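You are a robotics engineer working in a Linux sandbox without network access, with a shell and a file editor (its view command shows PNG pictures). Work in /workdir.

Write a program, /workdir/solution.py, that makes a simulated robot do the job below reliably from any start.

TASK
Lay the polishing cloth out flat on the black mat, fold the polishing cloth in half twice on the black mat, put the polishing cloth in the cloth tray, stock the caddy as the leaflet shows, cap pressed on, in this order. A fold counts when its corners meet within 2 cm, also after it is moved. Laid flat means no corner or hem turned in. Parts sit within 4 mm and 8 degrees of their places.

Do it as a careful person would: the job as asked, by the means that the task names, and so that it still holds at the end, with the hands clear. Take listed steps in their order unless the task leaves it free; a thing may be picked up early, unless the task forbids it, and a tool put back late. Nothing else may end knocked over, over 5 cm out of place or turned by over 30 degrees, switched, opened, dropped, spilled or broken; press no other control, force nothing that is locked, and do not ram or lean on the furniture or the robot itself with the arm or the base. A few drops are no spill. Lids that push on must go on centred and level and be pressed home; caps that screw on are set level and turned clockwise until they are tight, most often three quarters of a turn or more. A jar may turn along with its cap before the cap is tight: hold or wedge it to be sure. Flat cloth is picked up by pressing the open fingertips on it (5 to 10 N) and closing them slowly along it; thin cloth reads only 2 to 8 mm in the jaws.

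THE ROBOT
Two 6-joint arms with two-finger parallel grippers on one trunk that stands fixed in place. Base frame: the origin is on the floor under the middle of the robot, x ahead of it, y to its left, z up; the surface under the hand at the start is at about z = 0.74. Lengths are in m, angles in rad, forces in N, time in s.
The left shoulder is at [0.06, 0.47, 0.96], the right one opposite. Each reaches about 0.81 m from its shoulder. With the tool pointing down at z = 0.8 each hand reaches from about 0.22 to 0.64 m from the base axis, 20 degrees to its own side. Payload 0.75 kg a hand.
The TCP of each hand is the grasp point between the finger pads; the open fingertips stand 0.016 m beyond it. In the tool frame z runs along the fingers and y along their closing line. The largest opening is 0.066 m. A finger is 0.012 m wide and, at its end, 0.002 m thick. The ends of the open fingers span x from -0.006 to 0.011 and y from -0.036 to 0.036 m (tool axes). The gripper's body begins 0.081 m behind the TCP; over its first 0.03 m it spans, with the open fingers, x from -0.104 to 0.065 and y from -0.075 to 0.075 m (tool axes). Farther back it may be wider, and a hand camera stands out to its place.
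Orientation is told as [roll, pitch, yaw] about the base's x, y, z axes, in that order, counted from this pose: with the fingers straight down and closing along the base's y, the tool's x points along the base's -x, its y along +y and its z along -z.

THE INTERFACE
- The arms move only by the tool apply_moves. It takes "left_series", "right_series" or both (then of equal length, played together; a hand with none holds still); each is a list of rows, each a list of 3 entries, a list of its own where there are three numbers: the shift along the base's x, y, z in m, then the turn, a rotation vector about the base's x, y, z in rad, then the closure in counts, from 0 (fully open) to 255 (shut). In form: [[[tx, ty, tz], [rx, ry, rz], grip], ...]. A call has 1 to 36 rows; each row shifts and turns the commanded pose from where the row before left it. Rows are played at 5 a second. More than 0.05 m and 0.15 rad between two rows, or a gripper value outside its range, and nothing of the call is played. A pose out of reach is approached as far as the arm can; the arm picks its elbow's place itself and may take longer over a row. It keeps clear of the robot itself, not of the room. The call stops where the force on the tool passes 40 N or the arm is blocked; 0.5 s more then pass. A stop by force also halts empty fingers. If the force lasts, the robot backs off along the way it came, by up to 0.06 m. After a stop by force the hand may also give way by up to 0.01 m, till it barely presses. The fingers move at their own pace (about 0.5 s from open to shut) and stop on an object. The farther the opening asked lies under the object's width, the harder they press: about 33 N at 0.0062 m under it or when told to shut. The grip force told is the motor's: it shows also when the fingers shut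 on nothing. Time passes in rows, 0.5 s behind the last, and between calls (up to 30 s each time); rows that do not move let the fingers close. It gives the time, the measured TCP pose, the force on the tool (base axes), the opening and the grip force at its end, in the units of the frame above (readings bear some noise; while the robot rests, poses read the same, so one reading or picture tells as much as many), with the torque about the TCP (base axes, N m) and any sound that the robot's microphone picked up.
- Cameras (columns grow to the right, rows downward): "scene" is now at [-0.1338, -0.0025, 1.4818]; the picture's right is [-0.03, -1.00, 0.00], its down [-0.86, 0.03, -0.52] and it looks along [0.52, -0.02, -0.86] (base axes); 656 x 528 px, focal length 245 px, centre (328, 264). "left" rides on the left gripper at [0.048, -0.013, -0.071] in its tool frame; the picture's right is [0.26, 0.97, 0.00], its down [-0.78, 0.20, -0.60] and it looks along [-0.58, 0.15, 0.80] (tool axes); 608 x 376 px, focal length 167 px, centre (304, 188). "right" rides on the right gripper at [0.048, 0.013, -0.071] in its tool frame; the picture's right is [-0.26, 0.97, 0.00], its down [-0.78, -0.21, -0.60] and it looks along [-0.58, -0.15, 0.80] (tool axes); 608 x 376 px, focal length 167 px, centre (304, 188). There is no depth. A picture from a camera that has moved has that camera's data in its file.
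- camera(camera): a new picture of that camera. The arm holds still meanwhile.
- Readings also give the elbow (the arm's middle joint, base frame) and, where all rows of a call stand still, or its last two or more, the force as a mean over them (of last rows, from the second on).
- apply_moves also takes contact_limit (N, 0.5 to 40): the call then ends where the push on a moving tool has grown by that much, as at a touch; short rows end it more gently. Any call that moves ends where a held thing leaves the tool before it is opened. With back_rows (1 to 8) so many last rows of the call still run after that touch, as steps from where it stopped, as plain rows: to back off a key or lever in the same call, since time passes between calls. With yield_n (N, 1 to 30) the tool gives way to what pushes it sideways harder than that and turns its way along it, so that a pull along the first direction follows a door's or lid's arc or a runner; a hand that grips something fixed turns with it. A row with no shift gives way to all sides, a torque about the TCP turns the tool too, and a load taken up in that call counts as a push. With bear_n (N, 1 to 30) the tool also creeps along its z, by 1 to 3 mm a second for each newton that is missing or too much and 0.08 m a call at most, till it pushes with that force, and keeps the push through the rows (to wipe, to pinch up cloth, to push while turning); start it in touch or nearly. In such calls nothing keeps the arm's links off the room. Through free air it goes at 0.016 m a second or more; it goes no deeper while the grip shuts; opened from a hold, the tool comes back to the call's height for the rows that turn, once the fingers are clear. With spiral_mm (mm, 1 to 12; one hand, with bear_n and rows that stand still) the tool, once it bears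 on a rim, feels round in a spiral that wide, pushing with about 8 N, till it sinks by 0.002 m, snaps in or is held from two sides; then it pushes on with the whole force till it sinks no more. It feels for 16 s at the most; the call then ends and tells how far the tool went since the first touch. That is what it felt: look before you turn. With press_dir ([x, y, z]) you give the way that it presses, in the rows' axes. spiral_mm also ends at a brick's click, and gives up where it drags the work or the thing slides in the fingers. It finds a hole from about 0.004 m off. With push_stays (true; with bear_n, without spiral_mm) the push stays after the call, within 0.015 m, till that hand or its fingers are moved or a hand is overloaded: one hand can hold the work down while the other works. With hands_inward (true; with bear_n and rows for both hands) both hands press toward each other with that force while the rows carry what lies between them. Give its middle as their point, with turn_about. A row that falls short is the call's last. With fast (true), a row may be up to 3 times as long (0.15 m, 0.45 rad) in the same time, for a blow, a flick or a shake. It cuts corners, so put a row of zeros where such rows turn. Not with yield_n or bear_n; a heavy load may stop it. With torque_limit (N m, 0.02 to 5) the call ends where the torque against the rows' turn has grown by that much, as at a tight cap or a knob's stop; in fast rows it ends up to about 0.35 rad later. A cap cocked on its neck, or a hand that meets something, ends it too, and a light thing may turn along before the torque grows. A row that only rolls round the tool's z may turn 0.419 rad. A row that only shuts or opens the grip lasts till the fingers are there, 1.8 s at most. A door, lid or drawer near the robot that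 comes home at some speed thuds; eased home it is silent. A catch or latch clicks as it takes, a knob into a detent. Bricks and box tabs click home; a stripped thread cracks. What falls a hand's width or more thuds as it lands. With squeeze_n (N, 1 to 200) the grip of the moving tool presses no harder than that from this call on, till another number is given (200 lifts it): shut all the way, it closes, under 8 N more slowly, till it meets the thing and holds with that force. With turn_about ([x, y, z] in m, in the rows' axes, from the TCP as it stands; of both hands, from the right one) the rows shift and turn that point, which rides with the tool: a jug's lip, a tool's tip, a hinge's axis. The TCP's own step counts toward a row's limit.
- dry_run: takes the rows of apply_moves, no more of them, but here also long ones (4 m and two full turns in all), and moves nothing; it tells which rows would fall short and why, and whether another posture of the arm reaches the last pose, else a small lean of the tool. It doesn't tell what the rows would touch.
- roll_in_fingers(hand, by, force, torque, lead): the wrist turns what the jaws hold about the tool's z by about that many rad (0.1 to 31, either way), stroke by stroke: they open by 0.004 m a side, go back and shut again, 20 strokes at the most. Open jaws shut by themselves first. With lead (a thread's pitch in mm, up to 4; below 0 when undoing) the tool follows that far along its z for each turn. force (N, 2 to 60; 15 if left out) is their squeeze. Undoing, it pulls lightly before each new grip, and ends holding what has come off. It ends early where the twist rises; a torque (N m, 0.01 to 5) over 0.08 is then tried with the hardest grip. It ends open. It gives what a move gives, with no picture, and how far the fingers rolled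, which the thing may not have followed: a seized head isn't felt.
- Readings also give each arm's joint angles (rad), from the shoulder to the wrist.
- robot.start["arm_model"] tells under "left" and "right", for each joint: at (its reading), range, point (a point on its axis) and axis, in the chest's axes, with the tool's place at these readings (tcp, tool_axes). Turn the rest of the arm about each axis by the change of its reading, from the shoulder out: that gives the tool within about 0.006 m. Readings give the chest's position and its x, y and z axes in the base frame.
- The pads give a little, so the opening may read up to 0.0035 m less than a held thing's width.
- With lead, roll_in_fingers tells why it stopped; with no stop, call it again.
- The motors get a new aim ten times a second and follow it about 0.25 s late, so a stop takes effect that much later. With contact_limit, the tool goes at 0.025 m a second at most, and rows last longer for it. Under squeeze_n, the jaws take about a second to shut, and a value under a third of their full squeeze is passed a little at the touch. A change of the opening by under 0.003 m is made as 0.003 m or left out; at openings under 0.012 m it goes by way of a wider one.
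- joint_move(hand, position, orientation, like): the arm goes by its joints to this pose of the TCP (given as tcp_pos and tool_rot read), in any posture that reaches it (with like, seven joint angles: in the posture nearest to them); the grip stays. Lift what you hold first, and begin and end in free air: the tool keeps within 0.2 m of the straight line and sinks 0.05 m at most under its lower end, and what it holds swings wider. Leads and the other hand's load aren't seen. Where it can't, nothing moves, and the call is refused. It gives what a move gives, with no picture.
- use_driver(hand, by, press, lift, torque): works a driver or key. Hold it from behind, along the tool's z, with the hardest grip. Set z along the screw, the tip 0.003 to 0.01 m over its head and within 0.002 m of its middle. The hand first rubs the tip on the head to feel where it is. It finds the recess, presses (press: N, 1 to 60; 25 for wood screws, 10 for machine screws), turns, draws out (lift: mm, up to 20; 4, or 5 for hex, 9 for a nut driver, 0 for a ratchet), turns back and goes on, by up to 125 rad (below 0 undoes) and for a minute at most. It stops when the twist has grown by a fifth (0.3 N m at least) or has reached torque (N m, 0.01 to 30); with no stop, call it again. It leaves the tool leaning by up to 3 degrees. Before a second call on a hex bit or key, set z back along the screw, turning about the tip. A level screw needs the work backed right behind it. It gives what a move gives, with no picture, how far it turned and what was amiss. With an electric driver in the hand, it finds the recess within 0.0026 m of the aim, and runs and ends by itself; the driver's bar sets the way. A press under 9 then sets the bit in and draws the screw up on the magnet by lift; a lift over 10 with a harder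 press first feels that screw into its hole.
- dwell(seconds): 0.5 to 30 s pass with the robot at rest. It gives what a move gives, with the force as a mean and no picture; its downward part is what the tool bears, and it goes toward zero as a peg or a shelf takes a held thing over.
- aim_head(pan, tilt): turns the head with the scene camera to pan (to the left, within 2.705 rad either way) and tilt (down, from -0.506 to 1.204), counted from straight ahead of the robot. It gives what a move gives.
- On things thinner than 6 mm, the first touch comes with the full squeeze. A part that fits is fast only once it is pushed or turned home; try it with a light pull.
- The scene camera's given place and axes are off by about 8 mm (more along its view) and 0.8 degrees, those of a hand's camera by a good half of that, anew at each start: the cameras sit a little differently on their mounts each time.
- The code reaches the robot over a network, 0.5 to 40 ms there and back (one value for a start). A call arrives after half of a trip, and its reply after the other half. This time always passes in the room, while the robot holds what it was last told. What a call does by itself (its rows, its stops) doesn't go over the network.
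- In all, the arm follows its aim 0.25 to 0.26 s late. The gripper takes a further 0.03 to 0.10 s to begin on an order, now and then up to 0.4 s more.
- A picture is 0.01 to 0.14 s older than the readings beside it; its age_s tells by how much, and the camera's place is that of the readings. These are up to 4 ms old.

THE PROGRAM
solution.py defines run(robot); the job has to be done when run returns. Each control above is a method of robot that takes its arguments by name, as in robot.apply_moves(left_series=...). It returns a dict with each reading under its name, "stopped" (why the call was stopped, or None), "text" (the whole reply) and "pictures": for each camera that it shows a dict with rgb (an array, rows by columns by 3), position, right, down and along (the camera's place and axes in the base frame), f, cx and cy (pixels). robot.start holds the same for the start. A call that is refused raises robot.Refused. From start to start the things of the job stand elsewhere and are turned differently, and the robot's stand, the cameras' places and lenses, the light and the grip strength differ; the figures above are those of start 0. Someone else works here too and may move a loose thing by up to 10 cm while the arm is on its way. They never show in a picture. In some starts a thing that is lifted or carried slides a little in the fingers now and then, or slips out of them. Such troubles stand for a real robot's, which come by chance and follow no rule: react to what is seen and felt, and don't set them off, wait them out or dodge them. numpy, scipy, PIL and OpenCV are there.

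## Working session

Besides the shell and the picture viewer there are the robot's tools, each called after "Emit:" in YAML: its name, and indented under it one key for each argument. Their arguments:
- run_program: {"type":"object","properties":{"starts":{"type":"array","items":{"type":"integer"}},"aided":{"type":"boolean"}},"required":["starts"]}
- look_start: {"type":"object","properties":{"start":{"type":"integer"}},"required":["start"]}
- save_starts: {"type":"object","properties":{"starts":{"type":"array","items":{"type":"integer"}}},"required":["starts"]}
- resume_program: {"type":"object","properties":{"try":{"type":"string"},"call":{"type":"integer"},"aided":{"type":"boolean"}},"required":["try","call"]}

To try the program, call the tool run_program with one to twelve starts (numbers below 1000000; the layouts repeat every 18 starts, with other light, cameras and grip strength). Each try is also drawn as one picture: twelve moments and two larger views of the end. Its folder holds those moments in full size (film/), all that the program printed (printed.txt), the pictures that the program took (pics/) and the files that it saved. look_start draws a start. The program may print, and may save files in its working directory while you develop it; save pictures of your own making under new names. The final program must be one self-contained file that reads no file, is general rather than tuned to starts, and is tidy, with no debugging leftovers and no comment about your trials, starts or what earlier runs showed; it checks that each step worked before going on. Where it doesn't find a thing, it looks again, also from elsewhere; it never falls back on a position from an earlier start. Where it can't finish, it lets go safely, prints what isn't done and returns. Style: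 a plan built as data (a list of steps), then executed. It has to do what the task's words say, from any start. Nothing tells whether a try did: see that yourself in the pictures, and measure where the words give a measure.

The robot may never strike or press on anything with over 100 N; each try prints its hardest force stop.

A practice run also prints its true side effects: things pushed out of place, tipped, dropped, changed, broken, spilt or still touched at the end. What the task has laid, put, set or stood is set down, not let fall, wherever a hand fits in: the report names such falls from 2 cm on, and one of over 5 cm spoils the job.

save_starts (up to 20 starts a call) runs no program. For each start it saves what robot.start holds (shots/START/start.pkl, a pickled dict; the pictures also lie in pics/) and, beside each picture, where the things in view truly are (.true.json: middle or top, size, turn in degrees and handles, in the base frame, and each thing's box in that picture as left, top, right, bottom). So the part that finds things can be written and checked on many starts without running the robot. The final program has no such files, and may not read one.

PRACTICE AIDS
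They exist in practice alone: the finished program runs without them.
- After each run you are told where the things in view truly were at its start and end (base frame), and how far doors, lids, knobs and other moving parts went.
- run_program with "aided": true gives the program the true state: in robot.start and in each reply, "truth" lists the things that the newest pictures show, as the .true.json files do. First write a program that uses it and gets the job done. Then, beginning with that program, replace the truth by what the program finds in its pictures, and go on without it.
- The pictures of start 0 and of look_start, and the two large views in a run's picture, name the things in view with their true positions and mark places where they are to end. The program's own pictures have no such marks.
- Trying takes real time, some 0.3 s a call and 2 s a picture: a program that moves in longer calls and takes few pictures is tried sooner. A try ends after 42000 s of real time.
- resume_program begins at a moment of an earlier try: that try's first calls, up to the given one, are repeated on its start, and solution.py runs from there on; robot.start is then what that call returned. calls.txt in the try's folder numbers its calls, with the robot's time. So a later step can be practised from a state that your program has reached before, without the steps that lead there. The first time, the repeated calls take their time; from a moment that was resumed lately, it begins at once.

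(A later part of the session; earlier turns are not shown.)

View /workdir/v/a.png

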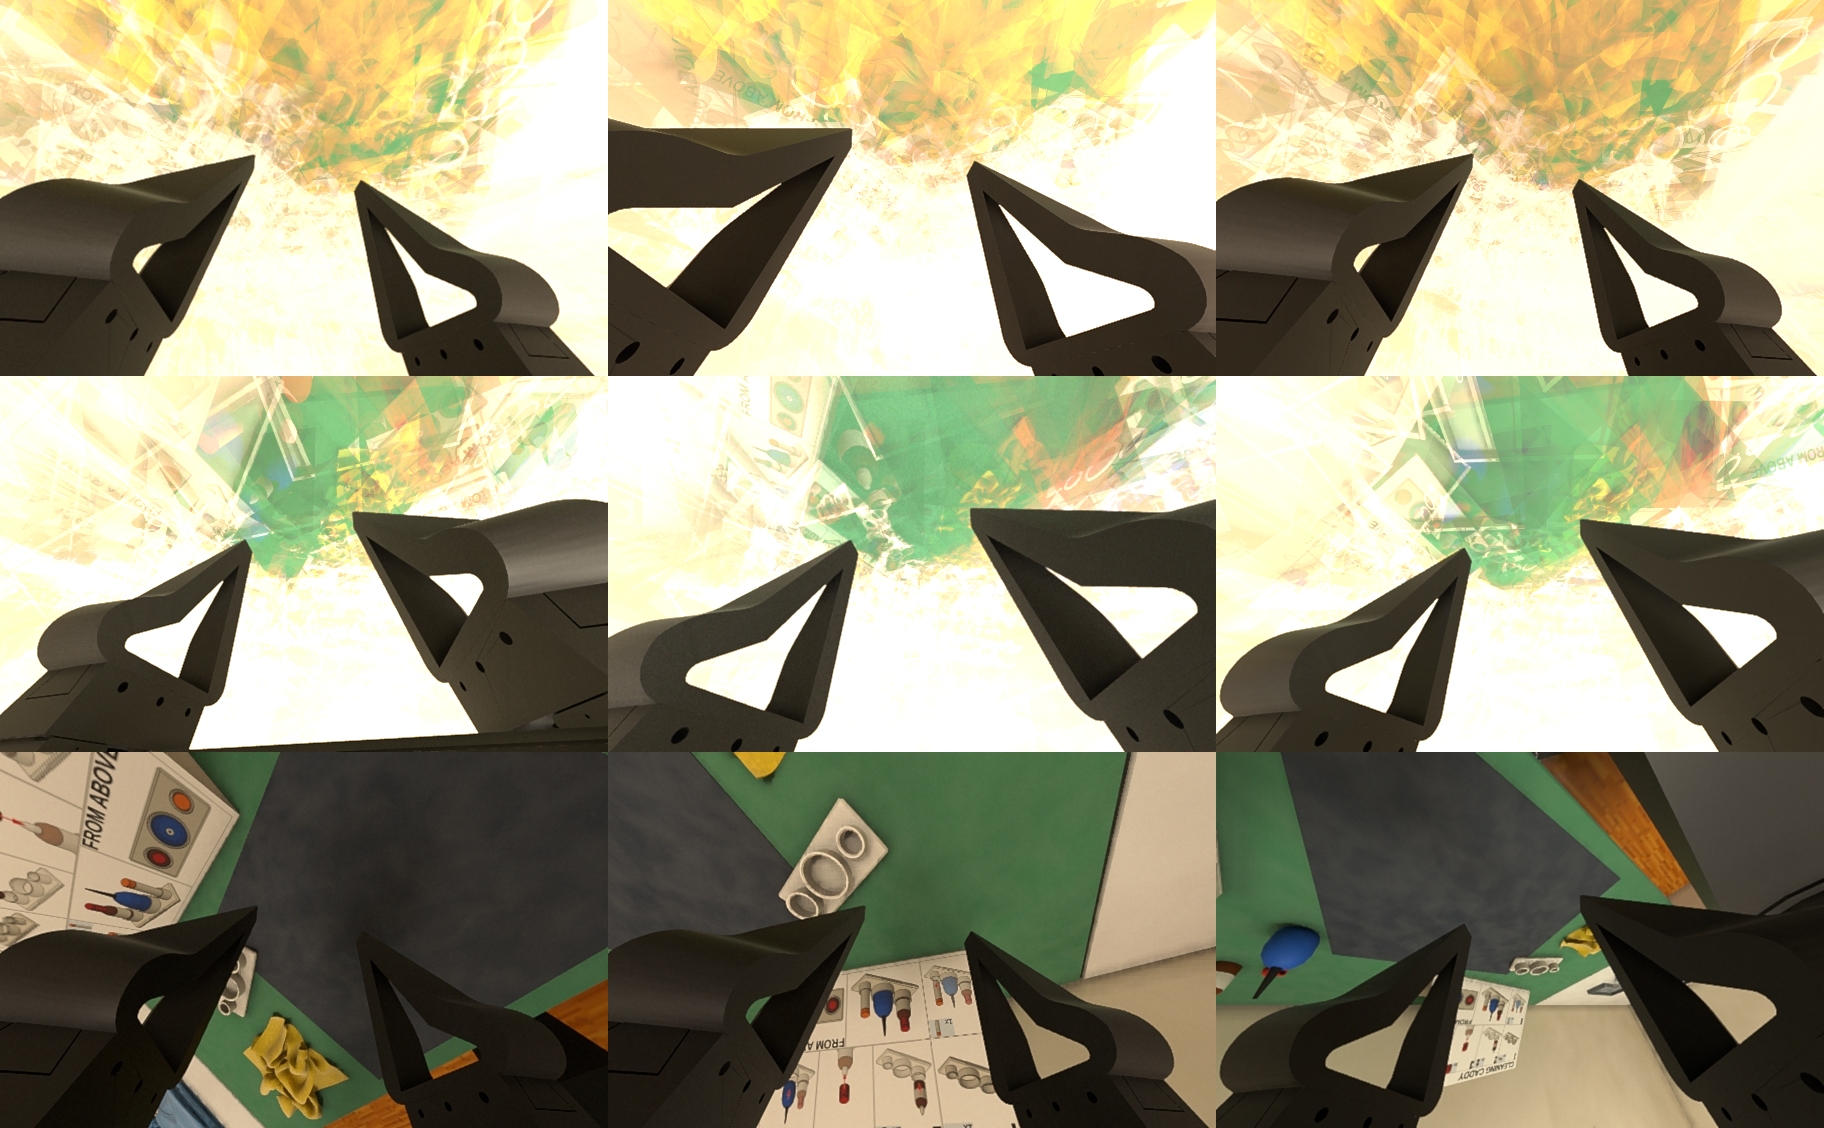

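```bash
cd /workdir; cat > dev/c2.py <<'EOF'
import pickle,numpy as np,cv2
from scipy.spatial.transform import Rotation as Rot
np.set_printoptions(precision=4,suppress=True,linewidth=170)
R0=np.diag([-1.,1,-1])
def rmat(rpy): return Rot.from_euler('xyz',rpy).as_matrix()@R0
for i in range(0,18):
    s=pickle.load(open(f'shots/{i}/start.pkl','rb'))
    o=[]
    for h in('left','right'):
        p=s['pictures'][h];R=rmat(s[h+'_tool_rot'])
        o+=[R.T@(p['position']-s[h+'_tcp_pos']),R.T@p['along']]
    print(i,*o,s['pictures']['scene']['position'],s['pictures']['left']['rgb'].shape,s['pictures']['scene']['rgb'].shape)
for st in (0,20,35):
    s,D=pickle.load(open(f'runs/004_start{st}/cal.pkl','rb'))
    for d in (D[2],D[10],D[30],D[40]):
        h,r,p=d;R=rmat(r[h+'_tool_rot'])
        print(st,h,R.T@(p['position']-r[h+'_tcp_pos']),R.T@p['along'],p['f'])
EOF
python3 dev/c2.py
```

```text
0 [ 0.0482 -0.0133 -0.0709] [-0.5772  0.1522  0.8022] [ 0.0491  0.0128 -0.0702] [-0.5776 -0.1544  0.8016] [-0.1338 -0.0025  1.4818] (376, 608, 3) (528, 656, 3)
1 [ 0.0483 -0.0122 -0.0712] [-0.5758  0.1526  0.8033] [ 0.0473  0.0128 -0.0705] [-0.5761 -0.1539  0.8028] [-0.1182 -0.0008  1.5019] (376, 608, 3) (528, 656, 3)
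2 [ 0.048  -0.0126 -0.0712] [-0.5762  0.1533  0.8028] [ 0.0473  0.0129 -0.0704] [-0.5759 -0.1539  0.8028] [-0.1258 -0.0094  1.4915] (376, 608, 3) (528, 656, 3)
3 [ 0.0482 -0.0133 -0.0709] [-0.5774  0.1532  0.8019] [ 0.049   0.0128 -0.0702] [-0.577  -0.1531  0.8023] [-0.1242 -0.0038  1.4929] (376, 608, 3) (528, 656, 3)
4 [ 0.0476 -0.0126 -0.0713] [-0.5764  0.1523  0.8028] [ 0.0476  0.0122 -0.0707] [-0.5771 -0.1528  0.8023] [-0.1272  0.0064  1.4894] (376, 608, 3) (528, 656, 3)
5 [ 0.0477 -0.0125 -0.071 ] [-0.576   0.1522  0.8031] [ 0.0481  0.0116 -0.0704] [-0.5767 -0.1535  0.8025] [-0.1289 -0.0106  1.4879] (376, 608, 3) (528, 656, 3)
6 [ 0.0483 -0.012  -0.071 ] [-0.5767  0.1533  0.8025] [ 0.0473  0.0132 -0.0704] [-0.5769 -0.1524  0.8024] [-0.1256  0.0033  1.4911] (376, 608, 3) (528, 656, 3)
7 [ 0.0489 -0.0127 -0.0709] [-0.5783  0.1533  0.8013] [ 0.0479  0.0133 -0.0706] [-0.5774 -0.1515  0.8024] [-0.1217 -0.005   1.4965] (376, 608, 3) (528, 656, 3)
8 [ 0.0481 -0.0122 -0.0711] [-0.5768  0.1545  0.8021] [ 0.0474  0.0124 -0.0704] [-0.5795 -0.1518  0.8007] [-0.1343  0.0008  1.4812] (376, 608, 3) (528, 656, 3)
9 [ 0.0481 -0.0131 -0.0711] [-0.5772  0.1531  0.8021] [ 0.0488  0.0127 -0.0704] [-0.5769 -0.1533  0.8023] [-0.1195 -0.0024  1.4997] (376, 608, 3) (528, 656, 3)
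10 [ 0.0479 -0.013  -0.0711] [-0.5758  0.1522  0.8033] [ 0.0488  0.0123 -0.0702] [-0.5758 -0.1533  0.8031] [-0.127  -0.0046  1.4895] (376, 608, 3) (528, 656, 3)
11 [ 0.0485 -0.0129 -0.0711] [-0.577   0.153   0.8023] [ 0.048   0.0134 -0.0705] [-0.577  -0.1522  0.8024] [-0.1228 -0.0036  1.4948] (376, 608, 3) (528, 656, 3)
12 [ 0.0486 -0.0128 -0.0714] [-0.5771  0.1534  0.8022] [ 0.0477  0.0134 -0.0704] [-0.5772 -0.1537  0.802 ] [-0.1315 -0.0056  1.4844] (376, 608, 3) (528, 656, 3)
13 [ 0.0484 -0.0126 -0.0713] [-0.5769  0.1526  0.8025] [ 0.0475  0.0134 -0.0702] [-0.5757 -0.1521  0.8034] [-0.1312  0.0034  1.4845] (376, 608, 3) (528, 656, 3)
14 [ 0.0485 -0.0125 -0.071 ] [-0.5779  0.1532  0.8016] [ 0.0477  0.0134 -0.0706] [-0.5777 -0.1533  0.8016] [-0.1314 -0.0055  1.4844] (376, 608, 3) (528, 656, 3)
15 [ 0.0477 -0.0125 -0.0711] [-0.5776  0.1531  0.8018] [ 0.048   0.0118 -0.0704] [-0.5778 -0.1522  0.8019] [-0.138   0.0002  1.4778] (376, 608, 3) (528, 656, 3)
16 [ 0.0482 -0.0124 -0.0711] [-0.5773  0.1522  0.8023] [ 0.0477  0.0134 -0.0707] [-0.5764 -0.153   0.8026] [-0.1193  0.0041  1.5001] (376, 608, 3) (528, 656, 3)
17 [ 0.0484 -0.0134 -0.0713] [-0.5756  0.153   0.8033] [ 0.049   0.0134 -0.0702] [-0.5758 -0.1535  0.8031] [-0.1292 -0.0041  1.4868] (376, 608, 3) (528, 656, 3)
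0 left [ 0.0477 -0.0131 -0.0709] [-0.5777  0.1514  0.8021] 166.8
0 left [ 0.0476 -0.0125 -0.0708] [-0.5776  0.1534  0.8017] 166.8
0 right [ 0.0491  0.0124 -0.0706] [-0.5773 -0.1536  0.802 ] 166.8
0 right [ 0.048   0.0135 -0.0709] [-0.5754 -0.1535  0.8035] 166.8
20 left [ 0.048  -0.0132 -0.0709] [-0.5746  0.1524  0.8041] 166.8
20 left [ 0.0477 -0.0127 -0.0707] [-0.5777  0.1515  0.8021] 166.8
20 right [ 0.049   0.0125 -0.0707] [-0.5752 -0.1546  0.8032] 166.8
20 right [ 0.0477  0.0136 -0.0705] [-0.576  -0.1514  0.8033] 166.8
35 left [ 0.0484 -0.0129 -0.0713] [-0.5778  0.1537  0.8016] 166.8
35 left [ 0.0478 -0.0129 -0.0709] [-0.5763  0.1537  0.8026] 166.8
35 right [ 0.0487  0.0132 -0.0704] [-0.578  -0.1525  0.8016] 166.8
35 right [ 0.0476  0.0131 -0.0702] [-0.5767 -0.1529  0.8025] 166.8
```

```bash
cd /workdir; cat > dev/cl.py <<'EOF'
import pickle,numpy as np,cv2
from scipy.spatial.transform import Rotation as Rot
from scipy.optimize import least_squares
from scipy import ndimage as ndi
np.set_printoptions(precision=4,suppress=True,linewidth=170)
R0=np.diag([-1.,1,-1])
def rmat(rpy): return Rot.from_euler('xyz',rpy).as_matrix()@R0
def rv(v): return Rot.from_rotvec(v).as_matrix()
def camR(p):
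    M=np.stack([p['right'],p['down'],p['along']],1); u,_,v=np.linalg.svd(M); return u@v
def green_edges(rgb,bad=None,step=2):
    f=rgb.astype(np.float32)
    g=cv2.GaussianBlur(f[...,1]-f[...,0],(0,0),1.0)
    s=cv2.GaussianBlur(f,(0,0),1.0)
    gx=cv2.Sobel(g,cv2.CV_32F,1,0)/8;gy=cv2.Sobel(g,cv2.CV_32F,0,1)/8
    m=np.hypot(gx,gy)
    ok=m>3.5
    ok[:5]=ok[-5:]=0;ok[:,:5]=ok[:,-5:]=0
    if bad is not None: ok&=~bad
    v,u=np.nonzero(ok)
    nx,ny=gx[v,u]/m[v,u],gy[v,u]/m[v,u]
    at=lambda im,d: ndi.map_coordinates(im,[v+d*ny,u+d*nx],order=1,mode='nearest')
    a,b,c=at(m,-1),m[v,u],at(m,1)
    keep=(b>a)&(b>=c)
    d=0.5*(a-c)/np.minimum(a-2*b+c,-1e-6)
    I=np.stack([at(s[...,k],3) for k in range(3)],1);O=np.stack([at(s[...,k],-3) for k in range(3)],1)
    keep&=(I[:,1]>1.25*I[:,0])&(I[:,1]>1.15*I[:,2])&(O[:,1]<1.15*O[:,0])
    dark=(O.max(1)<0.95*I[:,1])&(O[:,2]>0.72*O[:,0])
    E=np.stack([u+d*nx+0.5,v+d*ny+0.5,nx,ny,dark],1)[keep]
    return E[::step]
def lines(w):
    mx,my,ya,x0,x1,y0,y1=w
    c,s=np.cos(ya),np.sin(ya)
    C=[np.array([mx+c*a-s*b,my+s*a+c*b,0.742]) for a,b in((-.21,-.21),(.21,-.21),(.21,.21),(-.21,.21))]
    T=[np.array([a,b,0.74]) for a,b in((x0,y0),(x0,y1),(x1,y1),(x1,y0))]
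    return np.array([(C[i],C[(i+1)%4]) for i in range(4)]+[(T[i],T[(i+1)%4]) for i in range(4)])
def dist(E,K,R,t,L):
    f,cx,cy=K
    A=(L[:,0]-t)@R;B=(L[:,1]-t)@R
    N=np.cross(A,B);N/=np.hypot(N[:,0],N[:,1])[:,None]
    d=np.stack([E[:,0]-cx,E[:,1]-cy,np.full(len(E),f)],1)
    return d@N.T,N,d,A,B
def match(E,K,R,t,L,gate):
    r,N,d,A,B=dist(E,K,R,t,L)
    co=E[:,2:4]@N[:,:2].T
    n=np.cross(A,B)
    ins=(np.einsum('lk,plk->pl',n,np.cross(A[None],d[:,None]))>0)&(np.einsum('lk,plk->pl',n,np.cross(d[:,None],B[None]))>0)
    ok=ins&(co>0.94)
    ok[:,:4]&=E[:,4:5]>0
    c=np.where(ok,abs(r),1e9);j=c.argmin(1);k=c.min(1)<gate
    return np.nonzero(k)[0],j[k]
def fit(p,E,L,free=None,sr=0.06,st=0.015,gates=(30,20,12,6,3,2,1.5)):
    K=(p['f'],p['cx'],p['cy']);Rn=camR(p);tn=p['position'];x=np.zeros(6)
    for g in gates:
        i,j=match(E,K,rv(x[:3])@Rn,tn+x[3:],L,g)
        def res(x): return np.r_[dist(E[i],K,rv(x[:3])@Rn,tn+x[3:],L)[0][np.arange(len(i)),j]]
        for it in range(3):
            r=res(x);J=np.stack([(res(x+1e-5*np.eye(6)[k])-r)/1e-5 for k in range(6)],1)
            w=1/(1+(r/(g/3))**2)/ (1.5**2)
            P=np.diag([1/sr**2]*3+[1/st**2]*3)
            H=J.T@(J*w[:,None])+P
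            x=x-np.linalg.solve(H,J.T@(w*r)+P@x)
    return x,np.sqrt(np.diag(np.linalg.inv(H))),res(x),i,j,H
EOF
cat > dev/c3.py <<'EOF'
import sys;sys.path.insert(0,'dev')
from cl import *
for st in (0,20,35):
    S,D=pickle.load(open(f'runs/004_start{st}/cal.pkl','rb'))
    p=D[0][2];E=green_edges(p['rgb'],step=1)
    L=lines([.455,-.05,0,.215,1.0,-.68,.55])
    x,sd,r,i,j,H=fit(p,E,L[:4],sr=0.014,st=0.008,gates=(12,6,3,2))
    print(st,x,sd,r.std(),np.bincount(j))
    R=rv(x[:3])@camR(p);t=p['position']+x[3:]
    d=np.c_[(E[:,0]-p['cx'])/p['f'],(E[:,1]-p['cy'])/p['f'],np.ones(len(E))]@R.T
    P=t+d*((0.74-t[2])/d[:,2])[:,None]
    for nm,ax,lo,hi in(('front',0,.18,.235),('back',0,.9,1.2),('right',1,-.8,-.64),('left',1,.5,.7)):
        k=(P[:,ax]>lo)&(P[:,ax]<hi)&(d[:,2]<0)
        print('  ',nm,k.sum(),np.percentile(P[k,ax],[10,50,90]))
EOF
python3 dev/c3.py
```

```text
0 [ 0.0138  0.0004  0.0063 -0.0043  0.0062  0.0085] [0.0053 0.0035 0.0031 0.0023 0.0053 0.0032] 0.09594453513040951 [ 81  93  65 120]
   front 366 [0.2205 0.2209 0.2214]
   back 177 [0.9289 0.9918 0.9931]
   right 178 [-0.647  -0.6464 -0.6456]
   left 185 [0.5374 0.5476 0.5481]
20 [-0.0152  0.0019 -0.0037 -0.0062 -0.004   0.0154] [0.0042 0.0025 0.0022 0.0016 0.0043 0.0022] 0.09440087675386537 [116 123  90 163]
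   front 485 [0.2196 0.2204 0.2211]
   back 233 [0.9314 0.992  0.9939]
   right 194 [-0.6459 -0.6454 -0.6448]
   left 256 [0.5308 0.5487 0.5492]
35 [ 0.0021 -0.0006 -0.0142  0.0089 -0.0021 -0.0103] [0.0042 0.0024 0.0022 0.0015 0.0041 0.0021] 0.08545235095681115 [120 124  90 165]
   front 494 [0.2193 0.2197 0.22  ]
   back 239 [0.9309 0.9934 0.9945]
   right 229 [-0.6476 -0.6473 -0.6469]
   left 251 [0.5385 0.5493 0.5498]
```

```bash
cd /workdir; cat > dev/c4.py <<'EOF'
import sys;sys.path.insert(0,'dev')
from cl import *
OUT={}
L=lines([.455,-.05,0,.22,.993,-.647,.549])
for st in (0,20,35):
    S,D=pickle.load(open(f'runs/004_start{st}/cal.pkl','rb'))
    for h in('left','right'):
        A=np.array([d[2]['rgb'] for d in D if d[0]==h])
        bad=cv2.dilate((np.percentile(A,90,axis=0)[...,1]<62).astype(np.uint8),np.ones((7,7)))>0
        o=[]
        for hh,r,p in D:
            if hh!=h: continue
            E=green_edges(p['rgb'],bad)
            x,sd,res,i,j,H=fit(p,E,L)
            Rt=rmat(r[h+'_tool_rot'])
            if st==0: print(h,np.degrees(x[:3]).round(1),(x[3:]*1e3).round(0),'sd',np.degrees(sd[:3]).round(1),(sd[3:]*1e3).round(0),len(i),len(E),res.std().round(2),np.round(r[h+'_joint angles'],2))
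            o.append((r,p,E,x,H,len(i)))
        OUT[st,h]=(S['arm_model'][h],o)
pickle.dump(OUT,open('dev/poses.pkl','wb'))
EOF
python3 dev/c4.py
```

```text
left [ 2.6 -0.8 -4.1] [-5. -6. -3.] sd [0.6 0.2 0.3] [10.  4.  0.] 260 686 0.12 [ 0.42  0.23  0.    2.27  1.53 -0.24 -1.62]
left [ 3.2 -1.6 -3.7] [-8.  2.  1.] sd [0.1 0.1 0.1] [1. 1. 0.] 436 913 0.13 [ 0.55  0.18  0.    2.08 -0.    0.7  -0.16]
left [ 2.6 -3.4 -1.9] [-5. -9. -4.] sd [0.  0.1 0.1] [1. 0. 0.] 505 1001 0.29 [ 1.01  0.56  0.    1.2  -0.02  1.34  1.26]
left [ 2.5 -3.8 -1.8] [ -4. -16.   6.] sd [0.1 0.2 0.1] [2. 1. 0.] 337 718 0.31 [ 0.99  0.87  0.    0.79 -0.38  1.11  2.9 ]
left [ 2.7 -3.  -3.1] [-4. -3. -3.] sd [0.1 0.1 0. ] [0. 0. 1.] 609 1152 0.19 [0.99 0.31 0.   1.77 0.01 1.23 0.66]
left [ 3.3 -3.  -0.7] [-12.  -7.  -4.] sd [0.  0.1 0.1] [1. 0. 0.] 373 920 0.13 [ 0.78  0.88  0.    0.61 -0.01  1.39  0.5 ]
left [ 3.3 -1.6 -3.5] [-5. -9. -1.] sd [0.1 0.1 0. ] [0. 0. 0.] 546 969 0.39 [ 0.52 -0.28  0.    2.46  0.41  0.5   0.82]
left [ 2.1 -3.5 -2.6] [-5. -1. -8.] sd [0.1 0.2 0.1] [1. 2. 1.] 411 735 0.1 [ 1.08  0.44  0.    1.47  0.01  0.64 -0.06]
left [ 2.5 -3.6 -1.8] [-2.  2. -6.] sd [0.1 0.1 0.1] [1. 1. 0.] 484 844 0.12 [ 1.    0.74  0.    1.01  0.21  0.97 -0.86]
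left [ 2.7 -2.3 -3.6] [-9. -1. -4.] sd [0.1 0.1 0.1] [1. 0. 1.] 353 854 0.24 [ 0.8  -0.13  0.    2.33 -0.3   0.27  0.28]
left [ 4.4 -1.  -1.2] [-9. -1.  4.] sd [0.3 0.2 0.2] [4. 2. 1.] 224 575 0.11 [ 0.29  0.84  0.    0.74 -0.    1.55 -0.46]
left [ 1.4 -4.9 -4. ] [-11. -10. -34.] sd [0.2 0.1 0.1] [0. 1. 1.] 380 929 0.48 [ 0.89 -0.03  0.    2.36 -0.18  0.36  0.16]
left [ 4.  -1.4 -2.5] [-7.  2.  3.] sd [0.1 0.1 0.1] [1. 1. 0.] 372 822 0.1 [ 0.4   0.37  0.    1.53 -0.04  1.12 -0.44]
left [ 2.2 -3.5 -2.6] [-8.  3. -1.] sd [0.1 0.1 0.1] [0. 1. 1.] 389 895 0.11 [ 1.09  0.61  0.    1.35  0.02  1.11 -0.03]
left [ 4.  -1.  -1.6] [-10.  -9.  -2.] sd [0.6 0.1 0.3] [1. 4. 2.] 174 362 0.09 [0.28 0.76 0.   0.92 0.18 1.   0.38]
left [ 3.5 -2.5 -2.4] [-0.  2.  5.] sd [0.1 0.1 0.1] [1. 0. 1.] 315 835 0.4 [ 0.64  0.81  0.    1.09 -0.14  1.02 -1.29]
left [ 3.1 -1.5 -3.8] [-8.  0. -1.] sd [0.1 0.1 0.2] [1. 1. 1.] 391 918 0.11 [ 0.51  0.26  0.    2.04 -0.25  0.36 -0.26]
left [ 2.6 -2.6 -3.3] [-15. -13.  -3.] sd [0.  0.1 0.1] [1. 0. 1.] 420 758 0.12 [ 0.84  0.53  0.    1.59 -0.42  0.4   1.47]
left [ 2.3 -3.2 -2.5] [6. 7. 0.] sd [0.1 0.1 0.1] [1. 0. 1.] 403 1036 0.2 [ 1.02  0.12  0.    1.78  0.03  1.2  -0.66]
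left [ 0.7 -0.8 -2.9] [5. 4. 4.] sd [1.7 0.6 1.1] [ 8. 14. 10.] 184 763 0.1 [ 0.54  0.14  0.    2.24 -0.1   0.71  1.6 ]
left [ 4.  -1.7 -2.3] [-6.  3.  3.] sd [0.  0.1 0. ] [1. 0. 0.] 508 1004 0.2 [ 0.42  0.43  0.    1.49 -0.01  1.11 -0.79]
left [ 3.3 -3.  -1.6] [-9.  0.  1.] sd [0.  0.1 0.1] [1. 0. 0.] 439 999 0.1 [ 0.8   0.82  0.    0.87 -0.03  1.55 -0.17]
left [ 2.7 -2.1 -3.7] [ -8. -11.  -2.] sd [0.1 0.1 0.2] [1. 1. 1.] 358 883 0.09 [ 0.73  0.09  0.    2.14 -0.78  0.64  1.57]
left [ 3.1 -1.6 -3.3] [-4. -3.  0.] sd [0.3 0.1 0.1] [1. 2. 1.] 343 855 0.2 [0.55 0.31 0.   1.87 0.07 1.1  0.56]
left [ 3.1 -2.5 -2.9] [-13. -12.  -3.] sd [0.1 0.1 0.1] [1. 0. 1.] 384 883 0.1 [ 0.73  0.31  0.    1.69 -0.21  0.5   1.17]
left [ 4.6 -0.6 -1.3] [-4. -2.  4.] sd [0.3 0.5 0.5] [12.  1.  1.] 209 620 0.09 [ 0.24  1.05  0.    0.64  0.01  1.56 -0.5 ]
right [ 1.  -3.  -0.1] [-2.  2.  7.] sd [0.1 0.1 0.1] [1. 0. 1.] 381 747 0.1 [0.53 0.6  0.   1.25 0.03 1.11 1.6 ]
right [ 2.8 -1.3  0.9] [-4.  5.  9.] sd [0.  0.1 0. ] [0. 0. 0.] 518 1064 0.31 [ 1.08  0.16  0.    1.99 -0.36  0.72  1.73]
right [ 1.2 -3.   0.5] [-5.  4.  9.] sd [0.3 0.1 0.2] [1. 1. 3.] 279 572 0.09 [ 0.41  0.51  0.    1.22 -0.16  1.03  0.98]
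right [ 3.  -1.   0.6] [-2.  4.  9.] sd [0.1 0.1 0. ] [1. 1. 0.] 552 1089 0.34 [ 1.25  0.49  0.    1.27 -0.14  1.04  1.11]
right [ 1.3 -1.9 -0.6] [-7. -3.  7.] sd [0.1 0.1 0.2] [1. 2. 1.] 278 539 0.18 [ 0.66  0.34  0.    1.72  0.49  0.48 -1.31]
right [ 2.8 -1.4  0.3] [-9.  3.  6.] sd [0.1 0.1 0.1] [0. 1. 1.] 370 755 0.11 [1.05 0.12 0.   1.9  0.   0.76 0.17]
right [ 1.3 -2.1 -0. ] [-1.  1.  4.] sd [0.1 0.1 0.1] [1. 1. 2.] 350 916 0.23 [ 0.4  -0.18  0.    2.36  0.09  0.84 -1.21]
right [ 2.8 -0.9 -0.2] [-9.  6.  4.] sd [0.1 0.2 0.1] [1. 1. 1.] 367 729 0.42 [ 1.19  0.78  0.    0.91 -0.02  1.42 -0.24]
right [ 2.5 -1.3  0.4] [-9.  2.  6.] sd [0.1 0.2 0.2] [2. 2. 1.] 350 693 0.47 [ 0.95  0.31  0.    1.6   0.    0.76 -0.56]
right [ 1.7 -2.8  0. ] [-2.  4.  5.] sd [0.1 0.1 0.1] [1. 0. 0.] 517 971 0.16 [ 0.69  0.69  0.    0.94 -0.    1.53  1.25]
right [ 2.2 -1.8  0.9] [-8.  2.  7.] sd [0.1 0.2 0.2] [1. 2. 2.] 319 467 0.1 [ 0.65  0.49  0.    1.57 -0.14  0.53 -0.35]
right [ 2.6 -1.7 -0.3] [-4.  3.  4.] sd [0.1 0.2 0.1] [2. 1. 1.] 395 797 0.15 [ 0.86  0.72  0.    0.84  0.21  1.2  -0.25]
right [ 1.4 -2.3  0.2] [-4.  1.  4.] sd [0.1 0.1 0.1] [1. 1. 1.] 495 1005 0.18 [ 0.38 -0.25  0.    2.19  0.05  0.81 -1.17]
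right [ 1.8 -1.6 -0.5] [-9.  4.  5.] sd [0.1 0.1 0.1] [1. 1. 1.] 474 793 0.37 [ 0.92  0.42  0.    1.41  0.11  1.18 -1.52]
right [ 2.3 -1.6 -0.1] [-2.  3.  2.] sd [0.  0.1 0. ] [1. 0. 0.] 519 1185 0.2 [ 0.8   0.29  0.    1.76  0.04  1.22 -0.62]
right [ 0.9 -2.8 -0.4] [-5.  1.  8.] sd [0.  0.1 0.1] [1. 0. 1.] 356 644 0.16 [ 0.26  0.43  0.    1.6   0.24  0.74 -0.11]
right [ 3.  -1.3  0.3] [-4.  2.  4.] sd [0.1 0.1 0.1] [1. 1. 1.] 394 700 0.34 [ 1.05  0.4   0.    1.52 -0.06  1.02 -0.03]
right [ 1.1 -2.9 -0.1] [-2.  4.  5.] sd [0.3 0.1 0.1] [3. 1. 2.] 287 741 0.1 [ 0.37  0.5   0.    1.37 -0.    1.4   0.6 ]
right [ 2.2 -2.3  0.9] [-8.  5.  8.] sd [0.  0.1 0.1] [1. 0. 0.] 463 908 0.13 [ 0.67  0.4   0.    1.65 -0.29  0.7   0.97]
right [ 2.9 -5.5 -0.1] [-23.   2. -33.] sd [0.1 0.1 0.1] [1. 0. 2.] 373 916 0.4 [ 0.7   0.04  0.    2.    0.04  1.07 -0.16]
right [ 0.8 -2.4 -0.1] [-6.  0.  8.] sd [0.1 0.2 0.1] [1. 1. 1.] 304 486 0.11 [ 0.2   0.28  0.    1.63  0.16  0.81 -0.89]
right [ 1.7 -1.5 -0. ] [-4. -4.  6.] sd [0.1 0.2 0.1] [1. 1. 1.] 371 633 0.36 [ 0.71 -0.09  0.    2.17  0.09  0.44 -2.15]
right [ 2.3 -2.  -0.5] [-7.  0.  6.] sd [0.1 0.1 0.1] [1. 1. 1.] 364 621 0.47 [ 0.96  0.06  0.    2.09  0.4   0.41 -0.16]
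right [ 2.8 -1.2  0. ] [-8.  7.  3.] sd [0.  0.1 0.1] [0. 1. 1.] 467 1098 0.11 [ 1.14  0.55  0.    1.14 -0.03  1.66  0.19]
right [ 0.9 -3.  -0. ] [-6.  2.  9.] sd [0.3 0.3 0.3] [1. 2. 2.] 188 345 0.09 [0.25 0.62 0.   1.26 0.08 0.72 0.24]
right [ 2.9 -1.2 -0. ] [-8.  7.  4.] sd [0.1 0.1 0.1] [0. 1. 0.] 436 1039 0.13 [ 1.18  0.72  0.    0.84 -0.01  1.72  0.36]
```

```bash
cd /workdir; cat > dev/c5.py <<'EOF'
import sys;sys.path.insert(0,'dev')
from cl import *
OUT=pickle.load(open('dev/poses.pkl','rb'))
def Rz(a): c,s=np.cos(a),np.sin(a);return np.array([[c,-s,0],[s,c,0],[0,0,1.]])
def Ry(a): c,s=np.cos(a),np.sin(a);return np.array([[c,0,s],[0,1.,0],[-s,0,c]])
def can(h,q):
    s=1 if h=='right' else -1
    return np.array([s*q[0],q[1],q[3],s*q[4],q[5],s*q[6]])
def fk(h,a,full=False):
    sh=np.array([.06,.47 if h=='left' else -.47,.96])
    R1=Rz(a[0]);e=sh+R1@Ry(a[1])@[.05955,0,.3];R3=R1@Ry(a[1]+a[2]);w=e+R3@[0,0,.3]
    R4=R3@Rz(a[3]);R=R4@Ry(a[4])@Rz(a[5]);p=w+R[:,2]*0.1997
    if full: return p,R,[sh,sh,e,w,w,w],[np.array([0,0,1.]),R1[:,1],R1[:,1],R3[:,2],R4[:,1],R[:,2]]
    return p,R
def torq(h,a):
    p,R,O,A=fk(h,a,True)
    sh,e,w=O[0],O[2],O[3]
    ms=[(0.8,sh+0.68*(e-sh),1),(0.32,e+0.35*(w-e),2),(0.41,e+.9*(w-e),3),(0.115,w+0.047*R[:,2],4),(0.6,w+0.1*R[:,2]+0.005*R[:,0],5)]
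    return np.array([sum(np.cross(c-O[j],[0,0,-9.81*m])@A[j] for m,c,l in ms if l>=j) for j in range(6)])
if __name__=='__main__':
  for (st,h),(am,o) in OUT.items():
    ep=np.array([np.r_[fk(h,can(h,r[h+'_joint angles']))[0]-r[h+'_tcp_pos'],Rot.from_matrix(fk(h,can(h,r[h+'_joint angles']))[1]@rmat(r[h+'_tool_rot']).T).as_rotvec()] for r,*_ in o])
    print(st,h,'fk vs read',ep.mean(0),ep.std(0))
    ms=[];
    for r,p,E,x,H,n in o:
        R=rmat(r[h+'_tool_rot']);ms.append(np.r_[R.T@(p['position']-r[h+'_tcp_pos']),Rot.from_matrix(R.T@camR(p)).as_rotvec()])
    ms=np.mean(ms,0)
    print('   mount',ms)
    T=[torq(h,can(h,r[h+'_joint angles'])) for r,*_ in o]
    def res(z,mode,raw=False):
        out=[]
        for (r,p,E,x,H,n),t in zip(o,T):
            a=can(h,r[h+'_joint angles'])+z[:6]
            if mode>=1: a=a+np.r_[0,z[12]*t[1],z[13]*t[2],z[14]*t[3],z[15]*t[4],0]
            if mode>=2: a=a+np.r_[0,0,0,z[16]*np.tanh(t[3]/0.03),z[17]*np.tanh(t[4]/0.03),0]
            pp,R=fk(h,a)
            Rc=R@rv(z[9:12])@rv(ms[3:]);tc=pp+R@(ms[:3]+z[6:9])
            e=np.r_[Rot.from_matrix(Rc@camR(p).T).as_rotvec(),tc-p['position']]-x
            if raw: out.append(e);continue
            C=np.linalg.inv(H)+np.diag([0.002**2]*3+[0.001**2]*3)
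            out.append(np.linalg.solve(np.linalg.cholesky(C),e))
        if raw: return np.array(out)
        return np.r_[np.ravel(out),z[:6]/0.05,z[6:9]/0.005,z[9:12]/0.008,z[12:]/0.1]
    for mode in (0,1,2):
        s=least_squares(res,np.zeros(18),args=(mode,),loss='cauchy',f_scale=2)
        e=res(s.x,mode,True)
        print('  m',mode,'cost %.0f'%s.cost,'off',np.degrees(s.x[:6]).round(2),'mnt',(s.x[6:9]*1e3).round(1),np.degrees(s.x[9:12]).round(2),'comp',np.degrees(s.x[12:]).round(2),'med',np.degrees(np.median(abs(e[:,:3]),0)).round(2),(np.median(abs(e[:,3:]),0)*1e3).round(1))
EOF
python3 dev/c5.py
```

```text
0 left fk vs read [-0.0001  0.0001 -0.      0.0002  0.0005 -0.0008] [0.0003 0.0003 0.0004 0.0011 0.0011 0.0012]
   mount [ 0.0478 -0.013  -0.071  -0.5435 -0.4194  1.2638]
  m 0 cost 108 off [-1.28  1.01 -0.81  4.38  0.01 -0.31] mnt [ 8.1 -5.8 -5.5] [-0.15  0.04  0.01] comp [0. 0. 0. 0. 0. 0.] med [0.08 0.07 0.08] [1.8 1.1 1.1]
  m 1 cost 106 off [-1.29  1.29 -1.    4.39  0.04 -0.32] mnt [ 8.1 -5.7 -5.8] [-0.15  0.01  0.01] comp [-0.03  0.04 -0.35 -0.31  0.    0.  ] med [0.08 0.07 0.08] [1.7 1.1 1.3]
  m 2 cost 106 off [-1.29  1.29 -0.99  4.39  0.04 -0.32] mnt [ 8.1 -5.7 -5.8] [-0.15  0.02  0.01] comp [-0.03  0.04 -0.64 -0.22  0.03 -0.02] med [0.09 0.07 0.09] [1.7 1.1 1.3]
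0 right fk vs read [-0.      0.      0.0002 -0.0004 -0.0002  0.001 ] [0.0003 0.0003 0.0003 0.0009 0.001  0.0009]
   mount [ 0.0485  0.0132 -0.0706 -0.4473 -0.5825  1.7586]
  m 0 cost 135 off [ 0.51 -0.84  1.47 -0.26 -3.22  0.59] mnt [-0.7  1.4 -6.9] [-0.41 -0.52  0.  ] comp [0. 0. 0. 0. 0. 0.] med [0.09 0.09 0.06] [3.3 1.2 0.8]
  m 1 cost 124 off [ 0.51 -1.65  1.06 -0.3  -3.07  0.62] mnt [-1.2  1.7 -5.2] [-0.46 -0.54  0.  ] comp [ 0.08  0.18  0.56 -0.12  0.    0.  ] med [0.07 0.09 0.05] [3.2 1.5 0.8]
  m 2 cost 123 off [ 0.52 -1.67  1.03 -0.3  -3.05  0.62] mnt [-1.3  1.7 -5.1] [-0.47 -0.54  0.  ] comp [ 0.08  0.19  1.33 -0.43 -0.06  0.06] med [0.07 0.09 0.05] [3.2 1.5 0.8]
20 left fk vs read [-0.0001 -0.      0.0001  0.0003  0.0003 -0.0004] [0.0003 0.0002 0.0003 0.0009 0.0009 0.0009]
   mount [ 0.048  -0.0132 -0.071  -0.5426 -0.4179  1.2636]
  m 0 cost 123 off [ 0.44  0.48 -0.7  -0.34  1.78  0.78] mnt [-8.5  2.6  3.1] [0.05 0.05 0.01] comp [0. 0. 0. 0. 0. 0.] med [0.14 0.11 0.07] [1.5 1.3 0.9]
  m 1 cost 108 off [ 0.44  1.52 -1.61 -0.25  1.86  0.75] mnt [-8.3  2.7  1.7] [ 0.1  -0.08  0.01] comp [-0.11  0.22  0.64 -0.93  0.    0.  ] med [0.13 0.12 0.06] [1.5 1.5 0.6]
  m 2 cost 105 off [ 0.44  1.43 -1.49 -0.24  1.85  0.75] mnt [-8.3  2.7  1.9] [ 0.08 -0.05  0.01] comp [-0.1   0.19 -1.13 -0.67  0.21 -0.05] med [0.12 0.14 0.07] [1.5 1.5 0.6]
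20 right fk vs read [ 0.0001 -0.0001  0.0001 -0.0004 -0.      0.0008] [0.0003 0.0003 0.0003 0.001  0.0009 0.0009]
   mount [ 0.0483  0.0133 -0.0705 -0.448  -0.5808  1.7598]
  m 0 cost 107 off [ 0.61 -0.7   1.01 -0.38 -2.4   1.44] mnt [-4.3 -1.4  1.7] [-0.15 -0.19  0.04] comp [0. 0. 0. 0. 0. 0.] med [0.13 0.13 0.05] [1.5 1.6 1.1]
  m 1 cost 104 off [ 0.61 -1.09  1.02 -0.39 -2.34  1.46] mnt [-4.6 -1.3  2.6] [-0.16 -0.19  0.04] comp [0.04 0.02 1.31 0.16 0.   0.  ] med [0.14 0.17 0.04] [1.6 1.6 1.2]
  m 2 cost 103 off [ 0.6  -1.03  1.   -0.37 -2.36  1.43] mnt [-4.5 -1.3  2.5] [-0.15 -0.18  0.04] comp [ 0.03  0.02 -0.73  0.47  0.17 -0.06] med [0.13 0.13 0.05] [1.6 1.6 1.2]
35 left fk vs read [-0.0001  0.0001  0.      0.0005  0.0004 -0.0006] [0.0003 0.0003 0.0004 0.0015 0.0012 0.0011]
   mount [ 0.0482 -0.0129 -0.0711 -0.5443 -0.4189  1.264 ]
  m 0 cost 142 off [-0.17 -0.02 -0.05  0.11 -0.55 -2.05] mnt [ 8.1 -5.  -2.4] [ 0.13 -0.23 -0.03] comp [0. 0. 0. 0. 0. 0.] med [0.14 0.1  0.06] [1.7 1.1 0.9]
  m 1 cost 137 off [-0.15  0.01 -0.49  0.12 -0.5  -2.03] mnt [ 8.  -5.2 -2.6] [ 0.11 -0.22 -0.03] comp [-0.    0.15  0.52 -0.68  0.    0.  ] med [0.1  0.11 0.06] [1.8 1.  0.8]
  m 2 cost 137 off [-0.16  0.01 -0.46  0.12 -0.49 -2.04] mnt [ 8.  -5.2 -2.5] [ 0.12 -0.23 -0.03] comp [-0.    0.14  0.61 -0.5  -0.01 -0.05] med [0.09 0.1  0.06] [1.8 1.  0.9]
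35 right fk vs read [-0.0001 -0.0001 -0.0001 -0.0006  0.0005  0.0011] [0.0002 0.0003 0.0004 0.0009 0.0012 0.0011]
   mount [ 0.0479  0.013  -0.0705 -0.4484 -0.583   1.7588]
  m 0 cost 74 off [-0.64  0.01 -0.11  1.25  0.59  1.21] mnt [ 1.1 -2.1  2.8] [-0.23 -0.2   0.05] comp [0. 0. 0. 0. 0. 0.] med [0.09 0.09 0.04] [1.1 0.9 1. ]
  m 1 cost 73 off [-0.64  0.03  0.06  1.24  0.6   1.21] mnt [ 1.2 -2.1  2.5] [-0.24 -0.22  0.05] comp [ 0.   -0.05 -0.03 -0.26  0.    0.  ] med [0.08 0.09 0.04] [1.1 0.9 1. ]
  m 2 cost 72 off [-0.64  0.03  0.06  1.24  0.6   1.21] mnt [ 1.2 -2.1  2.6] [-0.24 -0.22  0.05] comp [ 0.   -0.05 -0.57 -0.18  0.04 -0.02] med [0.09 0.09 0.04] [1.1 0.9 1. ]
```

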